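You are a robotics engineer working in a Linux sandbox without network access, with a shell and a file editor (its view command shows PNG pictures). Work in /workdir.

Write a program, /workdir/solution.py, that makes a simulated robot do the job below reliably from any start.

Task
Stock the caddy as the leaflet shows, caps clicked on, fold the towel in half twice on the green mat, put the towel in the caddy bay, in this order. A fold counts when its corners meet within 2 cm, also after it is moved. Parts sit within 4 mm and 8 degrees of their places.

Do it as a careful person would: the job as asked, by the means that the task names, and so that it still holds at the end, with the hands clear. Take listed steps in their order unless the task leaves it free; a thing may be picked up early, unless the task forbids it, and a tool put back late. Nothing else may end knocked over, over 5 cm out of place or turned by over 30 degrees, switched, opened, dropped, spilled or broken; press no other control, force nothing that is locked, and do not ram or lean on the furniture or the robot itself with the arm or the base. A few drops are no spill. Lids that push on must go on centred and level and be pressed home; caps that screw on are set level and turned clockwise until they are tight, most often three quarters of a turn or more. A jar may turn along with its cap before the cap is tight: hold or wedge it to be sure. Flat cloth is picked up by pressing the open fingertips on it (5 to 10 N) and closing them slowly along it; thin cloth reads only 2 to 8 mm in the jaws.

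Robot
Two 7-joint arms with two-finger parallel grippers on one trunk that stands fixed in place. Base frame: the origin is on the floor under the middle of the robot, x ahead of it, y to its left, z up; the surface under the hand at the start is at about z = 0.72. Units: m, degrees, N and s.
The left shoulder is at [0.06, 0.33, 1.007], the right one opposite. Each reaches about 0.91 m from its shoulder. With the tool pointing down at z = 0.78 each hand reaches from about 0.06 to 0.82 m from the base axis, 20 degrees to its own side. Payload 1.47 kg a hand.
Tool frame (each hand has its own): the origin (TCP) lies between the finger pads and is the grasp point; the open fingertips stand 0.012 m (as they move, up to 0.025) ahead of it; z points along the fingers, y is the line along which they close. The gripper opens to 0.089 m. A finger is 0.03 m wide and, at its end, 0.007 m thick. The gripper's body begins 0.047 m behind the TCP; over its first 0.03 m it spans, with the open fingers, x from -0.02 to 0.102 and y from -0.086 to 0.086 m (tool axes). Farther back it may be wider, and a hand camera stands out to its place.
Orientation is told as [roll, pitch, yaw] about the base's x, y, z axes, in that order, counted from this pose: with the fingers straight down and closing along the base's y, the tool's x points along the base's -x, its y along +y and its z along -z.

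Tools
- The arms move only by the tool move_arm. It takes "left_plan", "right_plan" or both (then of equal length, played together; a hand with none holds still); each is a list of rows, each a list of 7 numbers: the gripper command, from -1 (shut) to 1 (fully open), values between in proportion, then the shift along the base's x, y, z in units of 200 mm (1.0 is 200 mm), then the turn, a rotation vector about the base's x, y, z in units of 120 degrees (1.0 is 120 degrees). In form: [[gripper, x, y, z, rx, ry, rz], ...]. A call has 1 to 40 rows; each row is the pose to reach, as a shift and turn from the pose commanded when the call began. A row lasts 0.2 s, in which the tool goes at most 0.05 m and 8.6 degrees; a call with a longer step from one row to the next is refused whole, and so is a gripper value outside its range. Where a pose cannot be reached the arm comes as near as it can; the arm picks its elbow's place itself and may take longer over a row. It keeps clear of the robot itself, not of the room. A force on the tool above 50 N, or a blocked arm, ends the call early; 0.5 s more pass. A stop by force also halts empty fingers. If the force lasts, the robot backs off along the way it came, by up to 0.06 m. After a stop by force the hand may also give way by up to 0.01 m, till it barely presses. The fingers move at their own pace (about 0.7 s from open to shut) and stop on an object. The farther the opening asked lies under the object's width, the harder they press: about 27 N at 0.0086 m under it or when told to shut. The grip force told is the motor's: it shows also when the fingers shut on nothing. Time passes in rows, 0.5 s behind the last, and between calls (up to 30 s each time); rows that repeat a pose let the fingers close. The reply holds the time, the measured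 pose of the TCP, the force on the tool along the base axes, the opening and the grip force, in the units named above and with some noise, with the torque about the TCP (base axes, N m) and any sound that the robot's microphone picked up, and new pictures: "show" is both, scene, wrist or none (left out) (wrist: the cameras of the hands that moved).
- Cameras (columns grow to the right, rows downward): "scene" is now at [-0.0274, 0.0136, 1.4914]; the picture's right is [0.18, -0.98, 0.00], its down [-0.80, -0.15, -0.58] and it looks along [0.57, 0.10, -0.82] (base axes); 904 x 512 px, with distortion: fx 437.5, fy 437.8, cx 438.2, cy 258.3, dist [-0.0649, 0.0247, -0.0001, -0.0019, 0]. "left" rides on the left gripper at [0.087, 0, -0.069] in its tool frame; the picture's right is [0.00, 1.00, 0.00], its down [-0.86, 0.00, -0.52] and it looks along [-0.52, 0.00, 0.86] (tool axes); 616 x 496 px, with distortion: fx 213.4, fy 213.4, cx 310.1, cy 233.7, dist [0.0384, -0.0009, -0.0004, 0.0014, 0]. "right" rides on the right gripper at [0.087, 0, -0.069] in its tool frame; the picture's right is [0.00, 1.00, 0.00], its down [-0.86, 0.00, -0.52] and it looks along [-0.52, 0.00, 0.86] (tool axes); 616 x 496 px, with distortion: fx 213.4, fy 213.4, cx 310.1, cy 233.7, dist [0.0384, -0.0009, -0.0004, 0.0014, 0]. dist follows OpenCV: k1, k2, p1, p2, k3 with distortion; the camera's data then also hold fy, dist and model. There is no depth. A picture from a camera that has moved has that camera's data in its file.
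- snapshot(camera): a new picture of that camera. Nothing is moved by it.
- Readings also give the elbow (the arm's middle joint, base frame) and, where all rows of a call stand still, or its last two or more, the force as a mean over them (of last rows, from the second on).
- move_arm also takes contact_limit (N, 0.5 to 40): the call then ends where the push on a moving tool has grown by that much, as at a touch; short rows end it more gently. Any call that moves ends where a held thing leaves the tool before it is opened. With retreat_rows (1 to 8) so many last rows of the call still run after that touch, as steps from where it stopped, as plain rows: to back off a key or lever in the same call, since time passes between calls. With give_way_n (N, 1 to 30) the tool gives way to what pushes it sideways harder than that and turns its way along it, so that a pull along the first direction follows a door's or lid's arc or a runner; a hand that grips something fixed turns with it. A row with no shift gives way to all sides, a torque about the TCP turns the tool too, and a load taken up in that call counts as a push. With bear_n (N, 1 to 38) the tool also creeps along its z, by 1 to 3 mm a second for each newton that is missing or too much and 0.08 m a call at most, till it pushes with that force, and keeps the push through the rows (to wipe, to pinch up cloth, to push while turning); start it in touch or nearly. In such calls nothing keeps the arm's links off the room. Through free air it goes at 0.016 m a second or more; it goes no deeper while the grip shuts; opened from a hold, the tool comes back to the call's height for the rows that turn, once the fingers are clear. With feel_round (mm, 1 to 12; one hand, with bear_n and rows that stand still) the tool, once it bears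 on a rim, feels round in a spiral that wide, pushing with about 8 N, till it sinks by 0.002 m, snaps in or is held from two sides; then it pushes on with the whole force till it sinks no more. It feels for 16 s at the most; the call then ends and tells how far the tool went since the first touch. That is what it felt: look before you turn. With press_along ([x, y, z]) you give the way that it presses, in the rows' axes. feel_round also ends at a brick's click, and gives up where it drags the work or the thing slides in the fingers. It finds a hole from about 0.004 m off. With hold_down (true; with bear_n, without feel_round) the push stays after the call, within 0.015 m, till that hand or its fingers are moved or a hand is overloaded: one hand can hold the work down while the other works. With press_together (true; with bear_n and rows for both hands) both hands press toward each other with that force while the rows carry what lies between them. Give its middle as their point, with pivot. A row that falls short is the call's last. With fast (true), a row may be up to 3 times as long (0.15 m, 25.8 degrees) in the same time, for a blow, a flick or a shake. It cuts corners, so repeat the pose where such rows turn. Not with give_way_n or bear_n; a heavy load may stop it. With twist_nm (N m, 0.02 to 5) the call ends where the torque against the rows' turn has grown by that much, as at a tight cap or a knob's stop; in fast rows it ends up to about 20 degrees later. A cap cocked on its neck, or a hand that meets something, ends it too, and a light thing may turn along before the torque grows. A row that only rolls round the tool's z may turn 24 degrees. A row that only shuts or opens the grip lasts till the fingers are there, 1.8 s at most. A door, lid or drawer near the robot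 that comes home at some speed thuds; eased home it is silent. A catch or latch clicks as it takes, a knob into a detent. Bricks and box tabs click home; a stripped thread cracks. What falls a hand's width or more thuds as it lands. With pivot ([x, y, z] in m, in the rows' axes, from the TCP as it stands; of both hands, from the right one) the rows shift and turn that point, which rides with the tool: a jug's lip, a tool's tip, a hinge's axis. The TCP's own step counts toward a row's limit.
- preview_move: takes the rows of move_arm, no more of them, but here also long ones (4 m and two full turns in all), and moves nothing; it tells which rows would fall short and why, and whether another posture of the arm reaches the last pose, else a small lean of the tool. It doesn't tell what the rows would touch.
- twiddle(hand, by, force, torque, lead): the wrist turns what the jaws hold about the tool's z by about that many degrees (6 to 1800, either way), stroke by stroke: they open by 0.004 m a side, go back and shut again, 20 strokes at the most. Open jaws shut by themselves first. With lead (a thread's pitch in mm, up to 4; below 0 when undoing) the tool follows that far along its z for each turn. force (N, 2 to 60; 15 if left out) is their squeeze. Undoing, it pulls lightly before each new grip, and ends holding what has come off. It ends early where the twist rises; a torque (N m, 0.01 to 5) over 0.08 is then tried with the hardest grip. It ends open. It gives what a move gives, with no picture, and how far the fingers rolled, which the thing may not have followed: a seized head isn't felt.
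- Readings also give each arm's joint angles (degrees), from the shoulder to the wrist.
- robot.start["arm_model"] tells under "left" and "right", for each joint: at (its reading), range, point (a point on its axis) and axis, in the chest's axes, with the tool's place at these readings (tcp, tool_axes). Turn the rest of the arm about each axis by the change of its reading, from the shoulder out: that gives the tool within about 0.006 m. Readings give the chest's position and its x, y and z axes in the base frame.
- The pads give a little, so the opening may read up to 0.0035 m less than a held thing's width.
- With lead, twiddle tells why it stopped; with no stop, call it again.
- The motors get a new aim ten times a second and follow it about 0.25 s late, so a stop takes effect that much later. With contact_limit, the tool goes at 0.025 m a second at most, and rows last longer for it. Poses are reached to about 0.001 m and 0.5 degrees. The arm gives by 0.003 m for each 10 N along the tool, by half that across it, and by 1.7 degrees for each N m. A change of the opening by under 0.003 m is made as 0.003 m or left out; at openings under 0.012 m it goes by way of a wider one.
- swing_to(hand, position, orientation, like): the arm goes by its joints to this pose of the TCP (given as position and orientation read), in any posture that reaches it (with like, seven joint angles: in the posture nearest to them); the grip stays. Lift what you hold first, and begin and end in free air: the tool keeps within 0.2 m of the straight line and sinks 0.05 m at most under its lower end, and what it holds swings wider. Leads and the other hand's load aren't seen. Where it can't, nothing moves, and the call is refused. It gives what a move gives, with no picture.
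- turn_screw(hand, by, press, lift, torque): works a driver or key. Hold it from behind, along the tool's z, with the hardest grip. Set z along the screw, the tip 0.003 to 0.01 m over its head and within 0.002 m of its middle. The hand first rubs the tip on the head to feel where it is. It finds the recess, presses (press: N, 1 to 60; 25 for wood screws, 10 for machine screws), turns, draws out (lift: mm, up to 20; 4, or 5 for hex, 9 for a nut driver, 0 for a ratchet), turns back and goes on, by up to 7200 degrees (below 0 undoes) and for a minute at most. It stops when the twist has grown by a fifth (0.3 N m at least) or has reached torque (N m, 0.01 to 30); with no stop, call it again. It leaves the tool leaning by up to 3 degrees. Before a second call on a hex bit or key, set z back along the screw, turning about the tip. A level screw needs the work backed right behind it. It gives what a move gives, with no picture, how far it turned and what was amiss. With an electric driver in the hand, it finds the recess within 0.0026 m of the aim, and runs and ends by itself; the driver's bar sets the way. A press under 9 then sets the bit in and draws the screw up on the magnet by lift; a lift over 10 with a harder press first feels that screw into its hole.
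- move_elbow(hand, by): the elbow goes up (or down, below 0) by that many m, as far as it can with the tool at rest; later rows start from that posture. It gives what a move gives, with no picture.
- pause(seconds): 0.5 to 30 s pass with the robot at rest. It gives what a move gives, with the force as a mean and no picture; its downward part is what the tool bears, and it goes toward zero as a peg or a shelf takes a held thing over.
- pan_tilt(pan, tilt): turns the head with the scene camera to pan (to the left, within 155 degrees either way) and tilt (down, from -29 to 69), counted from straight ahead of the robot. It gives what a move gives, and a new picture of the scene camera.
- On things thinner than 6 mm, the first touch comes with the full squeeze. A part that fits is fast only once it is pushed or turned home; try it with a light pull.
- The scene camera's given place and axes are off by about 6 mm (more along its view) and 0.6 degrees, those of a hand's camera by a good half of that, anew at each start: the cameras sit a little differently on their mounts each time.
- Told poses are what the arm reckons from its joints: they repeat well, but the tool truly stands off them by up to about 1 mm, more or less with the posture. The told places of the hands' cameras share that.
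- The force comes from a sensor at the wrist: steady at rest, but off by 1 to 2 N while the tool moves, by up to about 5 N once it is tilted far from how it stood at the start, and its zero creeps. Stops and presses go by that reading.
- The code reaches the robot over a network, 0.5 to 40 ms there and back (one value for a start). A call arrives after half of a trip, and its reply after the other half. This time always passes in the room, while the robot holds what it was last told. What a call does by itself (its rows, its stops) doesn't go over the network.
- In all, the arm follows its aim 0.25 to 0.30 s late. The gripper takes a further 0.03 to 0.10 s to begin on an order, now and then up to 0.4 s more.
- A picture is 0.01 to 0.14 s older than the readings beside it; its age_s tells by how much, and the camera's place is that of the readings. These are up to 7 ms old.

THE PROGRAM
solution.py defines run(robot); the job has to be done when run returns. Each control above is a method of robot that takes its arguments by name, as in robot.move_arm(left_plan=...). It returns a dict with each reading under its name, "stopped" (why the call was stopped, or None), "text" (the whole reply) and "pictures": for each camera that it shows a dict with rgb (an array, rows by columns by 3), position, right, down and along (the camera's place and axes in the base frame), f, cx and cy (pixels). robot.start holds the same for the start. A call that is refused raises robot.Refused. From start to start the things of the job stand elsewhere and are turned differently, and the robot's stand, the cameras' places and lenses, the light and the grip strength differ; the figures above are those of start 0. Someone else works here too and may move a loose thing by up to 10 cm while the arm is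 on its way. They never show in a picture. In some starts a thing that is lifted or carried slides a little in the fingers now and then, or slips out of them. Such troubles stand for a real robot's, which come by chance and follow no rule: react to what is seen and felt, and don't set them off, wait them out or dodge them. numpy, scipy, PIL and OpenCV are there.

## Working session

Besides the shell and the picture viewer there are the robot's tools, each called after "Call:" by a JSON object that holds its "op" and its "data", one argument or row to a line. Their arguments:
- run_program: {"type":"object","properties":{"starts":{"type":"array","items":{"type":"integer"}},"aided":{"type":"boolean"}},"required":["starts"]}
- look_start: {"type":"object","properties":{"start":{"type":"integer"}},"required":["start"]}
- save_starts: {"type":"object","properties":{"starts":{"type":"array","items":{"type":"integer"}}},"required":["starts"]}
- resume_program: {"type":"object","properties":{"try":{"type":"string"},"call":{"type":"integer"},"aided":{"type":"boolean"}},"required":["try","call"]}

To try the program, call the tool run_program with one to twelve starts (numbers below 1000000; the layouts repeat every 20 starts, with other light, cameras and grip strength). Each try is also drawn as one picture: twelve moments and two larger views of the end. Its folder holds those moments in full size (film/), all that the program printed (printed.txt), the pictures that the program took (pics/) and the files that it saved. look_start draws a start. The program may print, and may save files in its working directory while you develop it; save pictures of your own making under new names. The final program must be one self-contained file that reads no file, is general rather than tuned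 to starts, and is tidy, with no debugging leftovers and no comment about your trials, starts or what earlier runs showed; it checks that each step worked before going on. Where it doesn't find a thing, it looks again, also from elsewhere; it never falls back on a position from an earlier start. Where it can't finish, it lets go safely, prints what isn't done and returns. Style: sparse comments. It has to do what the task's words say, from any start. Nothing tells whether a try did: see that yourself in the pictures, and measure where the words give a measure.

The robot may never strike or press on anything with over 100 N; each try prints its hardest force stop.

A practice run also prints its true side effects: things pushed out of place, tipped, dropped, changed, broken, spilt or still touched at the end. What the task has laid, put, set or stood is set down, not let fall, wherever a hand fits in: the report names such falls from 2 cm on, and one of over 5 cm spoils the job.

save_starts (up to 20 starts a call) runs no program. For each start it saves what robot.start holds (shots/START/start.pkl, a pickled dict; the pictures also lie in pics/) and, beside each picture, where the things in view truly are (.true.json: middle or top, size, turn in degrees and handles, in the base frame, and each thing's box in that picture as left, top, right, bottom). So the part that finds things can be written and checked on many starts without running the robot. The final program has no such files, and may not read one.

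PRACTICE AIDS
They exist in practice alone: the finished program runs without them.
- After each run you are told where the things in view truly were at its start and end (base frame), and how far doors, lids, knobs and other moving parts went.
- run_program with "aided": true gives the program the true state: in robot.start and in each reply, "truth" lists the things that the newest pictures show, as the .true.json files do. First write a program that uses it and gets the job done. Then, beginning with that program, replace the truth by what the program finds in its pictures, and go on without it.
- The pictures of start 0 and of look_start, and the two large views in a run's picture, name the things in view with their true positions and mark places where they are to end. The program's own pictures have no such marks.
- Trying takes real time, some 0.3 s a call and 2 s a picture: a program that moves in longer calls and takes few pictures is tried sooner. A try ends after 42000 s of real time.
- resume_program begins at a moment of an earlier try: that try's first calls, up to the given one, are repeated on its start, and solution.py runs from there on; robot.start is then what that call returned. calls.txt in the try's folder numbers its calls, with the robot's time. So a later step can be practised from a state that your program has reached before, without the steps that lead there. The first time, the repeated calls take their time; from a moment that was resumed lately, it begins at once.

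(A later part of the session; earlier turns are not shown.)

```bash
cd /workdir; cat src/40_mat.py src/50_cloth.py src/60_towel.py; cat dev/dbg.py; cat dev/e9.py
```

```text
# ---------------------------------------------------------------- the mat and the towel in pictures

class Mat:
    def __init__(self, x, y, yaw, depth, width):
        self.xy, self.yaw, self.half = np.array([x, y], float), float(yaw), np.array([depth, width]) / 2

    def world(self, uv):
        return self.xy + np.asarray(uv, float) @ turn2(self.yaw).T

    def local(self, xy):
        return (np.asarray(xy, float) - self.xy) @ turn2(self.yaw)


def channels(view):
    return cv2.split(cv2.GaussianBlur(view.rgb.astype(np.float32), (0, 0), 0.7) + 1)


def green_map(view):
    r, g, b = channels(view)
    return ramp(g / r, 1.15, 1.3) * ramp(g / b, 0.9, 1.0) * ramp(g, 15, 25)


def yellow_map(view):
    r, g, b = channels(view)
    return ramp(b / np.minimum(r, g), 0.62, 0.42) * ramp(g / r, 1.3, 1.15) * ramp(g / r, 0.55, 0.62) * ramp(g, 20, 30)


def largest_patch(mask):
    labels, count = ndimage.label(mask)
    return labels == 1 + np.bincount(labels.ravel(), minlength=2)[1:].argmax() if count else mask


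def spot_mat(view):
    """The mat's rough place in a picture of the table, or None."""
    grid = level_grid((0.6, 0.2), (0.4, 0.6), 0.004, MAT)
    green = largest_patch(ndimage.binary_opening(view.sample(green_map(view), grid) > 0.5, iterations=3))
    if green.sum() * 0.004 ** 2 < 0.05:
        return None
    centre, size, angle = cv2.minAreaRect(grid[green][:, :2].astype(np.float32))
    quarter = round(angle / 90)
    return Mat(*centre, angle - 90 * quarter, *(size[::-1] if quarter % 2 else size))


def mat_rims(view, mat, reach):
    """Pixels on the mat's edges, each with its edge's outward normal in the mat's axes."""
    grey, green = log_grey(view), green_map(view)
    offsets = np.linspace(-reach, reach, 25)
    pixels, normals = [], []
    for normal in np.array([(1, 0), (0, 1), (-1, 0), (0, -1)]):
        line = (normal + np.linspace(-0.95, 0.95, 40)[:, None] * normal[::-1]) * mat.half
        inner, outer = (view.sample(grey, lifted(mat.world(line[:, None] + (offsets + d)[:, None] * normal), MAT), 9)
                        for d in (-0.001, 0.001))
        offset, strength = peak_offsets(np.exp(outer) - np.exp(inner), offsets)
        rim = line + offset[:, None] * normal
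        keep = (strength > 12) & (outer.max(1) < 8) & (view.sample(green, lifted(mat.world(rim - 0.006 * normal), MAT)) > 0.5)
        rim = view.project(lifted(mat.world(rim), MAT))
        keep &= in_sight(view, rim)
        pixels.append(rim[keep])
        normals.append(np.tile(normal, (keep.sum(), 1)))
    return np.vstack(pixels), np.vstack(normals)


def fit_mat(views, mat):
    """Refine the mat and the mounting errors of the cameras in views {camera: [view, ...]} together."""
    prior = np.concatenate([[*mat.xy, mat.yaw, *(2 * mat.half)], *(seen[0].fix for seen in views.values())])
    spread = np.array([0.03, 0.03, 5, 0.03, 0.03] + [0.005, 0.005, 0.005, 0.009, 0.009, 0.009] * len(views))

    def unpack(values):
        return Mat(*values[:5]), [view.with_fix(fix) for fix, seen in zip(values[5:].reshape(-1, 6), views.values())
                                  for view in seen]

    def misfit(values, rims):
        mat, fixed = unpack(values)
        errors = [(mat.local(view.on_level(pixels, MAT)[:, :2]) * normals).sum(1) - np.abs(normals) @ mat.half
                  for view, (pixels, normals) in zip(fixed, rims) if len(pixels)]
        return np.concatenate([*errors, (values - prior) / spread * 0.001])

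    state = prior
    for reach in (0.03, 0.012, 0.005, 0.003):
        mat, fixed = unpack(state)
        rims = [mat_rims(view, mat, reach) for view in fixed]
        state = optimize.least_squares(misfit, state, args=(rims,), loss='cauchy', f_scale=reach / 4, x_scale=spread,
                                       max_nfev=15).x
    return Mat(*state[:5]), dict(zip(views, state[5:].reshape(-1, 6)))


def cloth_points(view, centre, half, cell=0.001, z=MAT + 0.002):
    """Points of the mat's level that the towel covers in a picture."""
    grid = level_grid(centre, half, cell, z)
    mask = (view.sample(yellow_map(view), grid) > 0.5) & in_sight(view, view.project(grid))
    return grid[largest_patch(ndimage.binary_opening(mask))][:, :2]


def cloth_tip(points, inward):
    """The outermost of the points against a compass direction, and the direction in which the cloth lies from it."""
    for _ in range(2):
        depth = points @ toward(inward)
        tip = points[depth < depth.min() + 0.004].mean(0)
        tip += toward(inward) * (depth.min() - tip @ toward(inward))
        near = points[np.linalg.norm(points - tip, axis=1) < 0.045]
        inward += np.clip(wrap(heading(near.mean(0) - tip) - inward), -20, 20)
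    return tip, inward


# ---------------------------------------------------------------- handling cloth

TIP = 0.025
FINGER = 0.015


def gentle(poses):
    return all(np.linalg.norm(b[0] - a[0]) < 0.048 and (b[1] * a[1].inv()).magnitude() < math.radians(8.2)
               for a, b in zip(poses, poses[1:]))


class Hands:
    """Moves of the fingertips. A stance is (tip, nose, pitch): the compass direction of the hand's camera side,
    and how far the fingers point that way. The hands lean further where their reach needs it."""

    def __init__(self, arms):
        self.arms = arms
        self.bearing = {}

    def tip(self, hand):
        pos, rot = self.arms.aim[hand]
        return pos - rot.apply(UP) * TIP

    def pose(self, hand, tip, nose, pitch):
        rot = attitude(nose + 180, pitch)
        home, axis = self.arms.chain[hand].shoulder - tip, rot.apply(UP)
        far = np.linalg.norm(home)
        least, most = np.arccos(np.clip((far ** 2 + 0.27 ** 2 - np.array([0.3, 0.695]) ** 2) / (2 * far * 0.27), -1, 0.97))
        angle = math.acos(axis @ home / far)
        rot = Rot.from_rotvec(unit(np.cross(home, axis)) * (np.clip(angle, least, most) - angle)) * rot
        return tip + rot.apply(UP) * TIP, rot

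    def enter(self, hand, tip, nose, pitch=0):
        self.bearing[hand] = (nose, pitch)
        return self.arms.swing(hand, *self.pose(hand, np.array(tip, float), nose, pitch))

    def go(self, ways, step=0.04, gap=None, **options):
        """Follow ways {hand: [stance, ...]} of equal length together; a stance may be cut short."""
        arms = self.arms
        rows = {h: [(*arms.aim[h], None)] for h in ways}
        last = {h: (self.tip(h), *self.bearing[h]) for h in ways}
        for goals in zip(*ways.values()):
            goals = {h: (np.array(goal[0], float), *goal[1:], *last[h][len(goal):]) for h, goal in zip(ways, goals)}
            least = max(math.ceil(np.linalg.norm(goals[h][0] - last[h][0]) / step - 1e-6) for h in ways) or 1
            for count in range(least, least + 60):
                legs = {h: [self.pose(h, *(a + (b - a) * t for a, b in zip(last[h], goals[h])))
                            for t in np.arange(1, count + 1) / count] for h in ways}
                if all(gentle(legs[h]) and gentle([self.pose(h, *last[h]), legs[h][0]]) for h in ways):
                    break
            for h in ways:
                if not gentle([rows[h][-1], legs[h][0]]):
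                    legs[h] = arms.line(h, *legs[h][0], start=rows[h][-1]) + legs[h][1:]
                rows[h] += [(*leg[:2], arms.gap[h] if gap is None else gap) for leg in legs[h]]
            last = goals
        self.bearing.update({h: last[h][1:] for h in ways})
        return arms.play({h: rows[h][1:] for h in ways}, **options)

    def over(self, point, nose, pitch, height):
        """The stance that has the fingers' rear corners at a height over a point of the mat."""
        c, s = toward(pitch)
        return at(point + FINGER * c * toward(nose), MAT + height + FINGER * abs(s)), nose, pitch

    def pinch(self, spots, gap, force=6):
        """Pinch up cloth at spots {hand: (point, nose, pitch)}; returns the openings."""
        arms = self.arms
        self.go({h: [self.over(*spot, 0.04), self.over(*spot, 0.004)] for h, spot in spots.items()}, gap=gap, step=0.02)
        press = {'bear_n': force, 'press_along': [0, 0, -1]}
        arms.play({h: [(*arms.aim[h], gap)] * 4 for h in spots}, **press)
        arms.play({h: [(*arms.aim[h], g) for g in np.linspace(gap, 0.014, 5)[1:]] for h in spots}, **press)
        arms.play({h: [(arms.aim[h][0] + 0.005 * UP, arms.aim[h][1], g) for g in (0.014, 0.014, 0)] for h in spots})
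        self.go({h: [(self.tip(h) + 0.03 * UP,)] for h in spots}, step=0.015)
        for h in spots: brief(arms, h, ' up')
        return {h: arms.opening(h) for h in spots}

    def release(self, hands, gap=0.03):
        self.arms.play({h: [(*self.arms.aim[h], gap)] for h in hands})
        self.go({h: [(self.tip(h) + self.arms.aim[h][1].apply(UP) * 0.05,)] for h in hands}, step=0.02)


# ---------------------------------------------------------------- the towel

SIDE = 0.32
PITCH = 25
HOLDS = 0.0012


class Towel:
    def __init__(self, arms):
        self.arms, self.hands, self.mat = arms, Hands(arms), None

    def park(self, hand):
        self.hands.enter(hand, [0.3, self.arms.chain[hand].side * 0.55, 1.03], 0)

    def survey(self, cameras):
        """Find the mat, and learn from its edges how the cameras are mounted."""
        arms, hands = self.arms, self.hands
        for hand in HANDS:
            self.park(hand)
        views = {'scene': [arms.look('scene')]}
        rough = spot_mat(views['scene'][0])
        for hand in cameras:
            views[hand] = []
            side = arms.chain[hand].side
            for k, (uv, z, nose) in enumerate((((-0.13, -0.06 + 0.1 * side), 0.96, -50), ((-0.1, -0.1), 0.88, 30), ((-0.06, -0.02 + 0.05 * side), 0.95, 100))):
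                stance = (at(rough.world(uv), z + 0.05 * (side < 0)), side * nose, 0)
                if k == 0:
                    hands.enter(hand, *stance)
                else:
                    hands.go({hand: [stance]})
                views[hand].append(arms.look(hand))
            self.park(hand)
        self.mat, fixes = fit_mat(views, rough)
        arms.fix.update(fixes)
        log('mat', self.mat.xy, self.mat.yaw, self.mat.half * 2, {k: v.round(4).tolist() for k, v in fixes.items()})

    def seen(self, camera='scene', centre=None, half=None):
        view = self.arms.look(camera)
        if centre is None:
            return cloth_points(view, self.mat.xy, self.mat.half + 0.03, 0.002)
        return cloth_points(view, centre, half)

    def scoop(self, tips, inset=0.02, gap=0.06):
        """Pinch the tips {hand: (point, direction of the cloth)} after a close look at each."""
        hands = self.hands
        hands.go({h: [(at(hands.tip(h), max(0.84, hands.tip(h)[2])),), hands.over(point, nose, PITCH, 0.1),
                      hands.over(point, nose, PITCH, 0.045)] for h, (point, nose) in tips.items()}, gap=gap)
        spots = {}
        for hand, (point, nose) in tips.items():
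            points = self.seen(hand, point, 0.07)
            if len(points) < 200:
                raise Failed('the towel is not where it was')
            point, nose = cloth_tip(points, nose)
            log('scoop', hand, point.round(3), round(nose), 'from', tips[hand])
            spots[hand] = (point + inset * toward(nose), nose, PITCH)
        for more in (0, 0.012):
            opening = hands.pinch({h: (p + more * toward(nose), nose, pitch) for h, (p, nose, pitch) in spots.items()}, gap + more)
            spots = {h: spot for h, spot in spots.items() if opening[h] < HOLDS}
            if not spots:
                return
        raise Failed('the pinch caught no cloth')

    def trail(self, hand, spot, direction, length):
        """Let the towel hang from one hand, then lay its lowest tip out behind it."""
        hands = self.hands
        way = toward(direction)
        nose = hands.bearing[hand][0]
        hands.go({hand: [(at(hands.tip(hand), 1.05), nose, 0), (at(spot - 0.03 * way, MAT + length + 0.03),)]})
        corners(self.arms)
        hands.go({hand: [(at(spot + s * way, MAT + length - sink),)
                         for s, sink in ((0, 0.01), (0.1, 0.06), (0.2, 0.12), (0.27, 0.19))]}, step=0.03)
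        corners(self.arms)
        return cloth_tip(self.seen('scene', spot + 0.06 * way, 0.12), direction)

    def stretch(self, middle, direction, noses, least, most):
        """Draw the held points apart until the cloth is taut; returns the span."""
        hands = self.hands
        way = at(toward(direction), 0)
        side = {h: self.arms.chain[h].side * way / 2 for h in HANDS}
        hands.go({h: [(middle + side[h] * least, noses[h], 0)] for h in HANDS})
        hands.go({h: [(middle + side[h] * most,)] for h in HANDS}, step=0.005, contact_limit=3)
        span = np.linalg.norm(hands.tip('left') - hands.tip('right'))
        log('span', round(span, 3), [self.arms.opening(h) for h in HANDS])
        return span

    def sweep(self, middle, direction, span, path, **options):
        """Carry the held edge along a path of (advance, height[, pitch]); direction points to the left hand."""
        way, ahead = toward(direction), toward(direction - 90)
        hands = self.hands
        return hands.go({h: [(at(middle + self.arms.chain[h].side * way * span / 2 + ahead * s, MAT + z),
                              hands.bearing[h][0], *more) for s, z, *more in path] for h in HANDS}, step=0.03, **options)

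    def spread(self):
        arms, hands, mat = self.arms, self.hands, self.mat
        points = self.seen()
        middle = points.mean(0)
        reach = (points - middle) @ np.array([toward(a + 180) for a in range(-90, 91, 10)]).T
        tip, nose = cloth_tip(points, -90 + 10 * reach.max(0).argmax())
        hands.enter('left', at(tip, 0.9), nose, PITCH)
        self.scoop({'left': (tip, nose)}, 0.03, 0.07)

        tip, nose = self.trail('left', mat.world([-0.15, -0.14]), 55, 0.41)
        hands.enter('right', at(tip - 0.1 * toward(nose), 1.0), nose, PITCH)
        self.scoop({'right': (tip, nose)})
        hands.go({'right': [(at(hands.tip('right'), 0.85),)]})
        hands.release(['left'], 0.04)
        hands.go({'left': [(at(mat.world([-0.1, 0.3]), 1.0), -90, 0)]})

        spot = mat.world([-0.13, 0.08])
        spot[1] = min(spot[1], -0.33 + math.sqrt(0.74 ** 2 - (spot[0] - 0.06) ** 2))
        tip, nose = self.trail('right', spot, -90, 0.43)
        self.scoop({'left': (tip, nose)})

        middle = mat.world([-0.16, 0.06])
        hands.go({'left': [(at(hands.tip('left'), 0.97),)], 'right': [(at(hands.tip('right'), 1.0),)]})
        span = self.stretch(at(middle, MAT + 0.28), 65, {'left': -115, 'right': 65}, 0.3, 0.44)
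        corners(arms)
        self.sweep(middle, 65, span - 0.006, ((-0.02, 0.23), (0.02, 0.2), (0.12, 0.15), (0.2, 0.09), (0.26, 0.02)))
        corners(arms)
        hands.release(['left'], 0.04)
        hands.go({'left': [(at(hands.tip('left') + [0, 0.05, 0], 0.9),)]})
        corners(arms)
        tip, nose = cloth_tip(self.seen(), -25)
        self.scoop({'left': (tip, nose)})

        middle = mat.world([-0.22, -0.01])
        hands.go({'left': [(at(hands.tip('left') + [0.05, -0.02, 0], 0.9),)], 'right': [(at(hands.tip('right') + [-0.05, 0.03, 0], 0.9),)]})
        span = self.stretch(at(middle, MAT + 0.36), 90, {'left': -45, 'right': 45}, 0.2, 0.32)
        corners(arms)
        self.sweep(middle, 90, span - 0.006, ((-0.03, 0.32), (0.0, 0.29), (0.08, 0.25), (0.18, 0.17), (0.28, 0.07), (0.32, 0.02)))
        hands.release(HANDS, 0.04)
        hands.go({h: [(at(hands.tip(h), 0.9),)] for h in HANDS})
        for hand in HANDS:
            self.park(hand)
        corners(arms)

# ---- dev only
import pickle, time
def note(a, h, tag=''):
    r = a.reply
    keep = [l[:170] for l in r['text'].split('\n') if not l.startswith(('left_', 'right_', 'chest', 'head', 'time', 'left joints', 'right joints', 'stopped in row'))]
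    log(tag, "t", r['time_s'], f"{r[h + '_position']} {r[h + '_orientation']} F{r[h + '_force']} o{r[h + '_opening']} g{r[h + '_grip_force']} q{[round(v) for v in r[h + '_joint angles']]}", 'STOP' if r['stopped'] else '', keep or '')
def truth(r):
    return {t['name']: t for t in r.get('truth', [])}
def tw(r):
    t = truth(r).get('towel')
    if t:
        c = np.array(t['own_corners'])
        log("   towel", t['own_corners'], 'open', t['lies_open'], 'top', t['top_z'], 'sides', np.round(np.linalg.norm(c - np.roll(c, 1, 0), axis=1), 3))
        return c
def brief(a, h, tag):
    r = a.reply
    log(f"{tag} {h[0]} t{r['time_s']} z{r[h+'_position'][2]} F{r[h+'_force']} o{r[h+'_opening']} g{r[h+'_grip_force']}", [l[:110] for l in r['text'].split('\n') if not l.startswith(('left_', 'right_', 'chest', 'head', 'time', 'left joints', 'right joints', 'stops so'))] or '')
def park(a, h):
    a.swing(h, np.array([0.3, a.chain[h].side * 0.55, 1.05]), attitude(180), -20)
def corners(a, cam='scene'):
    return tw(a.robot.snapshot(camera=cam))
MODEL = {'left': {'at': [31.41, -6.32, -2.9, 120.87, -0.37, 65.41, -151.31], 'range': [[-175.0, 175.0], [-116.0, 118.0], [-175.0, 175.0], [-3.0, 181.0], [-175.0, 175.0], [-95.0, 178.0], [-175.0, 175.0]], 'point': [[0.06, 0.33, 0.0], [0.06, 0.33, 0.0], [0.0325, 0.3468, 0.2912], [0.0783, 0.3219, 0.297], [0.3801, 0.1574, 0.2251], [0.3801, 0.1574, 0.2251], [0.4469, 0.1209, 0.1281]], 'axis': [[0.0, 0.0, -1.0], [0.5212, 0.8534, 0.0], [0.0939, -0.0573, -0.9939], [0.4777, 0.8785, -0.0056], [-0.7979, 0.4365, 0.4157], [0.48, 0.8773, 0.0002], [-0.0005, 0.0, 1.0]], 'slides': [False, False, False, False, False, False, False], 'tcp': [0.4469, 0.1209, -0.0217], 'tool_axes': [[-1.0, 0.0, -0.0005], [0.0, 1.0, 0.0], [0.0005, 0.0, -1.0]]}, 'right': {'at': [80.16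, -31.32, -48.12, 124.14, -23.24, 78.9, -138.75], 'range': [[-175.0, 175.0], [-116.0, 118.0], [-175.0, 175.0], [-3.0, 181.0], [-175.0, 175.0], [-95.0, 178.0], [-175.0, 175.0]], 'point': [[0.06, -0.33, 0.0], [0.06, -0.33, 0.0], [0.034, -0.4801, 0.2503], [0.0776, -0.4573, 0.2685], [0.3607, -0.2496, 0.2726], [0.3607, -0.2496, 0.2726], [0.4179, -0.1995, 0.1756]], 'axis': [[0.0, 0.0, 1.0], [-0.9853, 0.171, 0.0], [-0.0889, -0.5122, 0.8543], [-0.5489, 0.7408, 0.3871], [0.7378, 0.6471, -0.1922], [-0.6594, 0.7518, -0.0002], [0.0003, 0.0, -1.0]], 'slides': [False, False, False, False, False, False, False], 'tcp': [0.4179, -0.1995, 0.0258], 'tool_axes': [[-1.0, -0.0001, -0.0003], [-0.0001, 1.0, 0.0], [0.0003, 0.0, -1.0]]}}
LOG = []
def log(*args):
    with open('log.txt', 'a') as f: print(*args, file=f)
def resumed(robot):
    robot.start.setdefault('arm_model', MODEL)
    a = Arms(robot)
    for h in HANDS:
        a.gap[h] = 0 if a.opening(h) < 0.012 else a.opening(h)
    return a
def hands_resumed(a):
    H = Hands(a)
    for h in HANDS:
        r = a.aim[h][1]; t, yaw = split(r); nose = wrap(yaw + 180)
        H.bearing[h] = (nose, round(math.degrees(math.asin(-r.apply(UP)[:2] @ toward(nose)))))
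    return H

_play = Arms.play
def _logged(self, ways, **options):
    ok = _play(self, ways, **options)
    if not ok: log('   !!', self.reply['time_s'], [l[:200] for l in self.reply['text'].split('\n') if not l.startswith(('left_', 'right_', 'chest', 'head', 'time', 'left joints', 'right joints', 'stops so'))], [[round(v) for v in self.reply[h + '_joint angles']] for h in ways])
    return ok
Arms.play = _logged
_swing = Arms.swing
def _swung(self, hand, pos, rot, elbow=0.0):
    ok = _swing(self, hand, pos, rot, elbow)
    if not ok: log('   !! swing failed', hand, np.round(pos, 3), rot.as_euler('xyz', degrees=True).round())
    return ok
Arms.swing = _swung

def run(robot):
    a = Arms(robot); t = Towel(a)
    t.survey(HANDS)
    try:
        t.spread()
    except Failed as e:
        print('FAILED', e); corners(a)
```

```bash
cd /workdir; cat src/20_caddy.py src/30_parts.py; cat dev/e5.py; cat dev/lib.py dev/sheet.py dev/mkt.sh
```

```text
# ---------------------------------------------------------------- the caddy

# Caddy axes: u toward the row of large holes, v toward the bay. Holes as (u, v, radius), after the leaflet.
HOLES = {
    'can': (0.072, -0.0693, 0.0277), 'pot': (0.072, -0.1395, 0.0267),
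    'blue bottle': (0.0, -0.0693, 0.0207), 'green bottle': (0.0, -0.1395, 0.0207),
    'swab tube': (-0.0701, -0.0571, 0.0155), 'brush': (-0.0701, -0.1032, 0.0135), 'remover': (-0.0701, -0.1493, 0.0155),
}
CADDY_HALF = np.array([0.116, 0.175])
CADDY_TOP = TABLE + 0.036
CADDY_FLOOR = TABLE + 0.005
PLATE = np.array([0.0, -0.104])
BAY = np.array([0.0, 0.070])


class Caddy:
    def __init__(self, x, y, yaw):
        self.xy, self.yaw = np.array([x, y], float), float(yaw)

    def world(self, uv):
        return self.xy + np.asarray(uv, float) @ turn2(self.yaw).T

    def local(self, xy):
        return (np.asarray(xy, float) - self.xy) @ turn2(self.yaw)

    def hole(self, name):
        return self.world(HOLES[name][:2])


def lifted(xy, z):
    return np.concatenate([xy, np.broadcast_to(z, xy.shape[:-1])[..., None]], -1)


def level_grid(centre, half, cell, z):
    xs, ys = (np.arange(c - h, c + h + cell / 2, cell) for c, h in zip(centre, np.broadcast_to(half, 2)))
    return lifted(np.stack(np.meshgrid(xs, ys, indexing='ij'), -1), z)


def log_grey(view, blur=0.7):
    return np.log(cv2.GaussianBlur(view.rgb.astype(np.float32).mean(2), (0, 0), blur) + 6)


def spot_caddy(view, centre, half, yaws):
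    """Match the pattern of holes in a picture; returns the caddy and the match (up to 1)."""
    cell = 0.002
    grid = level_grid(centre, np.add(half, 0.14), cell, CADDY_TOP)
    image = view.sample(log_grey(view), grid, 5.5)
    patch = level_grid((0, 0), 0.14, cell, 0)[..., :2]
    best = (-1.0, None)
    for yaw in yaws:
        uv = patch @ turn2(yaw) + PLATE
        plate = ((np.abs(uv[..., 0]) < 0.109) & (np.abs(uv[..., 1] - PLATE[1]) < 0.066)).astype(np.float32)
        depth = np.max([1 - (np.hypot(uv[..., 0] - u, uv[..., 1] - v) / r) ** 4 for u, v, r in HOLES.values()], 0)
        shape = -np.clip(depth, 0, 1).astype(np.float32)
        shape = (shape - (shape * plate).sum() / plate.sum()) * plate
        total, squares = (cv2.matchTemplate(power, plate, cv2.TM_CCORR) for power in (image - 4, (image - 4) ** 2))
        spread = np.maximum(squares - total ** 2 / plate.sum(), 0.01 * plate.sum())
        match = cv2.matchTemplate(image - 4, shape, cv2.TM_CCORR) / np.sqrt(spread * (shape ** 2).sum())
        i, j = np.unravel_index(match.argmax(), match.shape)
        if match[i, j] > best[0]:
            middle = grid[i + len(patch) // 2, j + len(patch) // 2, :2]
            best = (float(match[i, j]), Caddy(*(middle - turn2(yaw) @ PLATE), yaw))
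    return best[1], best[0]


def peak_offsets(response, offsets):
    """Where each row of responses peaks, between samples, and how high."""
    index = np.clip(response.argmax(1), 1, response.shape[1] - 2)
    before, top, after = (response[np.arange(len(response)), index + k] for k in (-1, 0, 1))
    shift = np.clip(0.5 * (before - after) / np.minimum(before - 2 * top + after, -1e-9), -1, 1)
    return offsets[index] + shift * (offsets[1] - offsets[0]), np.where(np.abs(shift) < 1, top, 0)


def hole_rims(view, caddy, names, reach):
    """Pixels on the rims of the named holes, each with its hole's (u, v, radius)."""
    grey = log_grey(view)
    ring = np.array([toward(a) for a in range(0, 360, 8)])
    offsets = np.linspace(-reach, reach, 25)
    pixels, holes = [np.zeros((0, 2))], [np.zeros((0, 3))]
    for name in names:
        centre, radius = caddy.hole(name), HOLES[name][2]
        inner, outer = (view.sample(grey, lifted(centre + ring[:, None] * (radius + offsets + d)[:, None], CADDY_TOP), 9)
                        for d in (-0.0006, 0.0006))
        offset, strength = peak_offsets(outer - inner, offsets)
        rim = view.project(lifted(centre + ring * (radius + offset)[:, None], CADDY_TOP))
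        keep = (strength > 0.06) & (np.maximum(inner, outer).max(1) < 8) & in_sight(view, rim)
        pixels.append(rim[keep])
        holes.append(np.tile(HOLES[name], (keep.sum(), 1)))
    return np.vstack(pixels), np.vstack(holes)


def in_sight(view, pixels):
    """Whether pixels lie in the picture and, for a hand camera, clear of the hand."""
    height, width = view.rgb.shape[:2]
    x, y = ((pixels - view.centre) / view.f).transpose(-1, *range(pixels.ndim - 1))
    inside = (pixels[..., 0] > 2) & (pixels[..., 0] < width - 3) & (pixels[..., 1] > 2) & (pixels[..., 1] < height - 3)
    if view.gap is None:
        return inside
    inner = (view.gap / 2 - 0.003) / 0.132
    between = (np.abs(x) < inner) & (y < 0.6)
    beside = y < 0.08 + 0.5 * (np.abs(x) - inner - 0.2).clip(0, 1)
    return inside & (between | beside)


def fit_caddy(views, caddy, names, calibrate=False):
    """Refine the caddy's pose on hole rims, and with calibrate the camera's mounting error too.

    Returns the caddy, the mounting error and the share of rim points that agree."""
    state = np.r_[caddy.xy, math.radians(caddy.yaw), views[0].fix]
    prior, free = state.copy(), 9 if calibrate else 3
    spread = np.array([0.02, 0.02, 0.1, 0.004, 0.004, 0.004, 0.007, 0.007, 0.007])

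    def unpack(values):
        full = np.r_[values, state[free:]]
        return Caddy(full[0], full[1], math.degrees(full[2])), [view.with_fix(full[3:]) for view in views]

    def misfit(values, rims):
        caddy, fixed = unpack(values)
        errors = [np.linalg.norm(caddy.local(view.on_level(pixels, CADDY_TOP)[:, :2]) - holes[:, :2], axis=1) - holes[:, 2]
                  for view, (pixels, holes) in zip(fixed, rims) if len(pixels)]
        return np.concatenate([*errors, (values - prior[:free]) / spread[:free] * 0.0005])

    share = 0.0
    for reach in (0.008, 0.005, 0.0025, 0.0015):
        caddy, fixed = unpack(state[:free])
        rims = [hole_rims(view, caddy, names, reach) for view in fixed]
        state[:free] = optimize.least_squares(misfit, state[:free], args=(rims,), loss='cauchy', f_scale=reach / 5,
                                              x_scale=spread[:free], max_nfev=20).x
        share = (np.abs(misfit(state[:free], rims)[:-free]) < 0.0007).sum() / (45 * len(names) * len(views))
    return unpack(state[:free])[0], state[3:], share


# ---------------------------------------------------------------- the parts

COLOURS = ('red', 'orange', 'yellow', 'green', 'teal', 'blue', 'white', 'dark', 'wood', 'metal')
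HUES = {'red': (358, 11, 0.3), 'orange': (20, 7, 0.62), 'yellow': (46, 8, 0.58), 'green': (127, 19, 0.33),
        'teal': (180, 14, 0.35), 'blue': (222, 15, 0.42)}
WOOD = np.array([0.86, 0.78, 0.62])


class Shape:
    """A round part: outline points (height, radius in mm) with the colour from each point to the next."""

    def __init__(self, mass, *outline):
        self.mass = mass
        self.z, self.r = (np.array([point[k] for point in outline]) / 1000 for k in (0, 1))
        self.colours = [COLOURS.index(point[2]) for point in outline]
        self.height, self.radius = self.z[-1], self.r.max()

    def radius_at(self, z):
        return np.interp(z, self.z + np.arange(len(self.z)) * 1e-7, self.r)


def spray_bottle(colour):
    return Shape(0.05, (0, 19, colour), (72, 19, colour), (82, 11, 'white'), (82, 10.5, 'white'), (92, 10.5, 'white'),
                 (92, 6.5, 'white'), (104, 6.5, 'white'))


def plain_cap(colour, height=27, radius=13.3):
    return Shape(0.005, (0, radius, colour), (height, radius, colour))


SHAPES = {
    'can': Shape(0.1, (0, 26, 'metal'), (40, 26, 'red'), (112, 26, 'metal'), (122, 26, 'metal'), (133, 19, 'metal'),
                 (140, 10.5, 'white'), (149, 10.5, 'white'), (149, 6.5, 'white'), (161, 6.5, 'white')),
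    'blue bottle': spray_bottle('blue'),
    'green bottle': spray_bottle('green'),
    'pot': Shape(0.05, (0, 25, 'white'), (68, 25, 'white'), (72, 22, 'white'), (82, 22, 'white')),
    'remover': Shape(0.03, (0, 14, 'orange'), (55, 14, 'orange'), (61, 9, 'dark'), (75, 9, 'dark')),
    'swab tube': Shape(0.02, (0, 14, 'yellow'), (65, 14, 'white'), (65, 14.3, 'white'), (78, 14.3, 'white')),
    'brush': Shape(0.02, (0, 11.7, 'dark'), (45, 11.7, 'metal'), (57, 11.7, 'dark'), (57, 10, 'dark'), (76, 12.7, 'dark'),
                   (80, 11, 'dark')),
    'lid': plain_cap('teal', 17, 25),
    'red cap': plain_cap('red'),
    'blue cap': plain_cap('blue'),
    'green cap': plain_cap('green'),
}


class Body:
    """A part at a pose: the middle of its foot and the direction of its axis."""

    def __init__(self, name, foot, axis=UP):
        self.name, self.shape = name, SHAPES[name]
        self.foot, self.axis = np.array(foot, float), unit(axis)

    def point(self, height):
        return self.foot + self.axis * height

    def frame(self, eye):
        """Axes (toward the eye, across, along) and the eye's distance from and along the axis."""
        offset = eye - self.foot
        along = offset @ self.axis
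        out = offset - along * self.axis + 1e-6 * np.cross(self.axis, [0.3, 0.5, 0.7])
        return np.array([unit(out), np.cross(self.axis, unit(out)), self.axis]), np.linalg.norm(out), along


def ramp(value, low, high):
    return np.clip((value - low) / (high - low), 0, 1)


def balanced(view, wood_points):
    """The picture scaled so that the table top, seen at most of the given points, has a fixed colour."""
    image = cv2.GaussianBlur(view.rgb.astype(np.float32), (0, 0), 0.7) + 1
    pixels = view.project(wood_points)
    seen = view.sample(image, wood_points)[in_sight(view, pixels)]
    seen = seen[(seen[:, 0] > 0.9 * seen[:, 2]) & (seen[:, 2] > 0.5 * seen[:, 0]) & (seen[:, 0] > 0.9 * seen[:, 1])]
    if len(seen) < 30:
        return image / 255
    bright = seen.sum(1)
    wood = np.median(seen[bright > 0.85 * np.percentile(bright, 85)], 0)
    return image * (WOOD / wood).astype(np.float32)


def paint(view, wood_points):
    """Add to a view how much each pixel looks like each colour, and its edge tensor."""
    image = balanced(view, wood_points)
    hue, sat, val = cv2.split(cv2.cvtColor(image, cv2.COLOR_RGB2HSV))
    maps = {name: ramp(np.abs(wrap(hue - mean)), width + 5, width - 2) * ramp(sat, least - 0.08, least + 0.05)
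            * ramp(val, 0.06, 0.12) for name, (mean, width, least) in HUES.items()}
    warm = np.abs(wrap(hue - 35)) < 25
    maps['white'] = np.where(warm, ramp(sat, 0.2, 0.13), ramp(sat, 0.26, 0.18)) * ramp(val, 0.36, 0.5)
    maps['dark'] = ramp(val, 0.5, 0.4) * np.where(warm, ramp(sat, 0.6, 0.5), ramp(sat, 0.3, 0.18))
    maps['wood'] = warm * ramp(sat, 0.13, 0.2) * ramp(sat, 0.52, 0.44) * ramp(val, 0.4, 0.5)
    maps['metal'] = ramp(sat, 0.5, 0.35)
    view.maps = np.dstack([maps[name] for name in COLOURS]).astype(np.float32)
    root = np.sqrt(image)
    dx, dy = (cv2.Sobel(root, cv2.CV_32F, *order, scale=1 / 8) for order in ((1, 0), (0, 1)))
    view.edges = np.dstack([(dx * dx).sum(2), (dx * dy).sum(2), (dy * dy).sum(2)])
    return view


def draw(view, body, labels, first):
    """Paint a body into a label picture, with first + its colours' numbers."""
    shape = body.shape
    axes, _, along = body.frame(view.pos)
    ring = np.array([toward(a) for a in range(0, 360, 10)]) @ axes[:2]
    rings = [np.round(view.project(body.point(z) + r * ring) * 16).astype(np.int32) for z, r in zip(shape.z, shape.r)]
    for k in sorted(range(len(rings) - 1), key=lambda k: -abs(shape.z[k:k + 2].mean() - along)):
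        cv2.fillConvexPoly(labels, cv2.convexHull(np.vstack(rings[k:k + 2])), first + shape.colours[k], shift=4)


def silhouette(view, body, others):
    """Label picture: 1 + colour on the body, 100 and more where others hide it."""
    labels = np.zeros(view.rgb.shape[:2], np.uint8)
    draw(view, body, labels, 1)
    for other in others:
        if (np.linalg.norm(other.foot[:2] - view.pos[:2]) < np.linalg.norm(body.foot[:2] - view.pos[:2])
                or other.foot[2] > body.foot[2] + 0.02):
            if ((np.array([other.foot, other.point(other.shape.height)]) - view.pos) @ view.axes[2]).min() > 0.03:
                draw(view, other, labels, 100)
    return labels


def outline(view, body, others):
    """Visible points on a body's outline and colour borders, with their normals in the picture."""
    shape = body.shape
    axes, out, along = body.frame(view.pos)
    points, tangents = [], []
    for z, r in zip(shape.z, shape.r):
        for angle in np.linspace(0, 360, int(2 * math.pi * r / 0.002), endpoint=False):
            points.append([*(r * toward(angle)), z])
            tangents.append([*toward(angle + 90), 0])
    for z in np.arange(0.001, shape.height, 0.002):
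        r = shape.radius_at(z)
        slope = (shape.radius_at(z + 1e-5) - r) / 1e-5
        cosine = (r + slope * (along - z)) / out
        for side in (-1, 1) if abs(cosine) < 1 else ():
            way = toward(side * math.degrees(math.acos(cosine)))
            points.append([*(r * way), z])
            tangents.append([*(slope * way), 1])
    points = body.foot + np.array(points) @ axes
    pixels = view.project(points)
    run = view.project(points + 1e-4 * np.array(tangents) @ axes) - pixels
    normals = run[:, ::-1] * [1, -1] / np.maximum(np.linalg.norm(run, axis=1), 1e-9)[:, None]
    keep = in_sight(view, pixels)
    points, pixels, normals = points[keep], pixels[keep], normals[keep]
    labels = silhouette(view, body, others)
    one, two = (labels[tuple(np.round(pixels + side * normals).astype(int).T[::-1])] for side in (-1.8, 1.8))
    keep = (one != two) & (np.maximum(one, two) < 100)
    return points[keep], normals[keep]


def edge_fit(views, body, others, shifts, turns=None):
    """Of the body's poses after small shifts (and turns about its middle), the one that lies best on edges."""
    turns = np.zeros_like(shifts) if turns is None else turns
    middle = body.point(body.shape.height / 2)
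    total, count = np.zeros(len(shifts)), 0
    for view in views:
        points, normals = outline(view, body, others)
        if len(points) < 10:
            continue
        tensor = view.sample(view.edges, points + shifts[:, None] + np.cross(turns[:, None], points - middle))
        x, y = normals.T
        across = tensor[..., 0] * x * x + 2 * tensor[..., 1] * x * y + tensor[..., 2] * y * y
        strength = np.sqrt(np.maximum(1.5 * across - 0.5 * (tensor[..., 0] + tensor[..., 2]), 0))
        total += (strength / (strength + 0.06)).sum(1)
        count += len(points)
    if not count:
        return body, 0.0
    best = total.argmax()
    turn = Rot.from_rotvec(turns[best])
    return Body(body.name, middle + shifts[best] + turn.apply(body.foot - middle), turn.apply(body.axis)), total[best] / count


def settle(views, body, others, reach):
    """Fit an upright body sideways."""
    quality = 0.0
    for half, step in ((reach, 0.001), (0.0012, 0.0002)):
        body, quality = edge_fit(views, body, others, level_grid((0, 0), half, step, 0).reshape(-1, 3))
    return body, quality


def likeness(views, body, others):
    """How well the colours on and around a body agree with it (up to 1), and on how many pixels."""
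    total = weight = pixels = 0
    for view in views:
        if (body.foot - view.pos) @ view.axes[2] < 0.03:
            continue
        labels = silhouette(view, body, others)
        own = ((labels > 0) & (labels < 100)).astype(np.uint8)
        rim = cv2.dilate(own, np.ones((7, 7), np.uint8)) & ~cv2.dilate(own, np.ones((3, 3), np.uint8)) & (labels == 0)
        inner, outer = (np.argwhere(mask) for mask in (own & (labels != 1 + COLOURS.index('metal')), rim))
        inner, outer = (tuple(p[in_sight(view, p[:, ::-1])].T) for p in (inner, outer))
        if len(inner[0]) < 25 or len(outer[0]) < 10:
            continue
        colours = labels[inner].astype(int) - 1
        main = max(set(body.shape.colours) - {COLOURS.index('metal')}, key=lambda c: (colours == c).sum())
        size = math.sqrt(len(colours))
        total += size * (view.maps[(*inner, colours)].mean() - 0.8 * view.maps[outer][:, main].mean())
        weight += size
        pixels += len(colours)
    return total / max(weight, 1), pixels


def votes(views, name, spots):
    """Rough likeness of a part standing at each of many spots."""
    shape = SHAPES[name]
    probes = []
    for z in np.linspace(0.1, 0.9, 5) * shape.height:
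        r, colour = shape.radius_at(z), shape.colours[np.searchsorted(shape.z, z) - 1]
        if COLOURS[colour] != 'metal':
            probes += [(*(r * toward(a)), z, colour, 1) for a in (-50, 0, 50)]
            probes += [(0, side * (r + 0.006), z, colour, -0.7) for side in (-1, 1)]
    top, colour = shape.r[-1], shape.colours[-1]
    probes += [(*(0.6 * top * toward(a)), shape.height, colour, 1) for a in range(0, 360, 72)]
    probes += [(*((top + 0.007) * toward(a)), shape.height, colour, -0.7) for a in (-90, -135, 180, 135, 90)]
    probes += [(*((shape.r[0] + 0.007) * toward(a)), 0, COLOURS.index('wood'), 0.6) for a in (-90, -45, 0, 45, 90)]
    out, across, z, colours, weights = np.array(probes).T
    total, count = np.zeros(len(spots)), np.zeros(len(spots))
    for view in views:
        seen = in_sight(view, view.project(lifted(spots, TABLE + shape.height / 2)))
        if not seen.any():
            continue
        way = view.pos[:2] - spots[seen]
        way /= np.linalg.norm(way, axis=1)[:, None] + 1e-9
        points = lifted(spots[seen, None] + way[:, None] * out[:, None] + (way[:, ::-1] * [-1, 1])[:, None] * across[:, None],
                        TABLE + z)
        x, y = np.clip(np.round(view.project(points)), 0, np.array(view.rgb.shape[1::-1]) - 1).astype(int).transpose(2, 0, 1)
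        total[seen] += view.maps[y, x, colours.astype(int)] @ weights / weights.clip(0).sum()
        count[seen] += 1
    return total / (count + 0.6)


def find_standing(views, name, spots, others):
    """The best place among spots for a part to stand beside the others, with its likeness."""
    for other in others:
        spots = spots[np.linalg.norm(spots - other.foot[:2], axis=1) > other.shape.radius + SHAPES[name].radius - 0.003]
    score = votes(views, name, spots)
    best, best_likeness = None, -1.0
    for _ in range(4):
        if not len(spots) or score.max() < 0.12:
            break
        spot = spots[score.argmax()]
        score[np.linalg.norm(spots - spot, axis=1) < 0.02] = 0
        body, _ = settle(views, Body(name, at(spot, TABLE)), others, 0.007)
        like = likeness(views, body, others)[0]
        if like > best_likeness:
            best, best_likeness = body, like
    return best, best_likeness


def run(robot):
    a = Arms(robot)
    rng = np.random.default_rng(int(robot.start['left_position'][0] * 1e4))
    out = []
    T = truth(robot.start)
    def shot(tag, cam='right'):
        r = robot.snapshot(camera=cam); T.update(truth(r))
        out.append((tag, r['pictures'][cam], a.pose('right')[0], a.pose('right')[1].as_matrix(), a.opening('right')))
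    a.swing('left', np.array([0.3, 0.55, 1.05]), attitude(180), -20)
    a.swing('right', np.array([0.3, -0.55, 1.05]), attitude(-180), -20)
    shot('scene', 'scene')
    c = T['cleaning caddy']; o = np.array(c['centre'][:2]); Q = turn2(c['yaw'] + 90)
    mid = o + Q @ [0, -0.105]
    mid[0] = min(mid[0], 0.70)
    for yaw, z, d in ((-180, 0.92, -0.03), (-90, 0.85, -0.02), (-30, 0.92, 0.0), (-280, 0.86, -0.02)):
        p = at(mid + [d, 0], z)
        if yaw == -180: a.swing('right', p + [0, 0, 0.08], attitude(yaw))
        if z > 0.9: 
            a.move('right', at(a.aim['right'][0], z))
        else:
            a.move('right', at(p, 0.92), attitude(yaw))
        ok = a.move('right', p, attitude(yaw))
        if not ok: note(a, 'right')
        shot('caddy')
    a.move('right', at(a.aim['right'][0], 0.95))
    for dy, yaw, dx in ((0.13, -225, -0.22), (-0.02, -180, -0.27), (-0.17, -135, -0.22)):
        if not a.move('right', at(o + [dx, dy], 0.95), attitude(yaw)): note(a, 'right')
        shot('parts')
    names = [n for n in T if n not in ('towel', 'green mat', 'caddy bay', 'leaflet', 'cleaning caddy')]
    for n in names:
        t = T[n]; p = np.array(t['centre'][:2])
        top = max(T[m]['foot_top_z'][1] - (0.03 if m != n else -0.01) for m in names if np.linalg.norm(np.array(T[m]['centre'][:2]) - p) < 0.14)
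        R = attitude(rng.uniform(-290, -70))
        a.move('right', at(p, 0.93), R, gap=t['size'][0] + 0.016)
        a.move('right', at(p, max(top + 0.065, 0.80)))
        shot(n)
        a.move('right', at(p, 0.93))
    pickle.dump((out, T), open('data.pkl', 'wb'))
    print(robot.pause(seconds=0.5)['time_s'])
import glob,pickle,json,sys,os,time,re
for _f in sorted(glob.glob('/workdir/src/[0-8]*.py')): exec(compile(open(_f).read(),_f,'exec'))
def save(n,im): cv2.imwrite('/workdir/tmp/'+n+'.png',np.ascontiguousarray(im[...,::-1]) if im.ndim==3 else im)
def tile(ims,cols):
    H=max(i.shape[0] for i in ims);W=max(i.shape[1] for i in ims)
    ims=[cv2.copyMakeBorder(i,0,H-i.shape[0],0,W-i.shape[1],0) for i in ims]
    while len(ims)%cols: ims.append(ims[0]*0)
    return np.vstack([np.hstack(ims[k:k+cols]) for k in range(0,len(ims),cols)])
def load(path):
    p=json.load(open(path[:-4]+'.json')); p['rgb']=cv2.imread(path)[...,::-1].copy(); return p
def runs(prefix): return sorted(glob.glob(f'/workdir/runs/{prefix}_start*'),key=lambda d:int(d.split('start')[-1]))
NAMES={'air duster can':'can','wipes pot':'pot','blue spray bottle':'blue bottle','green spray bottle':'green bottle','swab tube':'swab tube','keyboard brush':'brush','label remover bottle':'remover','blue spray cap':'blue cap','green spray cap':'green cap','red spray cap':'red cap','teal pot lid':'lid'}
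#!/usr/bin/env python3
# usage: sheet.py runprefix cols scale regex [slice]   -> tmp/a.png ; all matching runs, one block of rows each
import sys,glob,re,os,cv2,numpy as np
pre,cols,sc,pat=sys.argv[1],int(sys.argv[2]),float(sys.argv[3]),sys.argv[4]
ims=[]
for d in sorted(glob.glob(f'/workdir/runs/{pre}*')):
    fs=[f for f in sorted(glob.glob(d+'/pics/*.png'))+sorted(glob.glob(d+'/*.png')) if re.search(pat,os.path.basename(f))]
    if len(sys.argv)>5: fs=eval('fs['+sys.argv[5]+']')
    for f in fs:
        im=cv2.imread(f); n=os.path.basename(f)[:-4]
        if n.endswith('scene') and im.shape[1]==904: im=cv2.resize(im[20:392,140:602],(616,496))
        im=cv2.resize(im,None,fx=sc,fy=sc,interpolation=cv2.INTER_AREA if sc<1 else cv2.INTER_CUBIC)
        cv2.putText(im,d.split('start')[-1]+':'+n,(4,14),0,0.45,(0,0,255),1); ims.append(im)
    while len(ims)%cols: ims.append(ims[0]*0)
H=max(i.shape[0] for i in ims);W=max(i.shape[1] for i in ims)
ims=[cv2.copyMakeBorder(i,0,H-i.shape[0],0,W-i.shape[1],0) for i in ims]
cv2.imwrite('/workdir/tmp/a.png',np.vstack([np.hstack(ims[k:k+cols]) for k in range(0,len(ims),cols)]))
print(len(ims))
#!/bin/bash
# towel experiment: mkt.sh dev/eN.py
cd /workdir; dev/mk.sh src/00_head.py src/10_motion.py src/20_caddy.py src/30_parts.py src/40_mat.py src/50_cloth.py src/60_towel.py dev/dbg.py "$@"; date
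```

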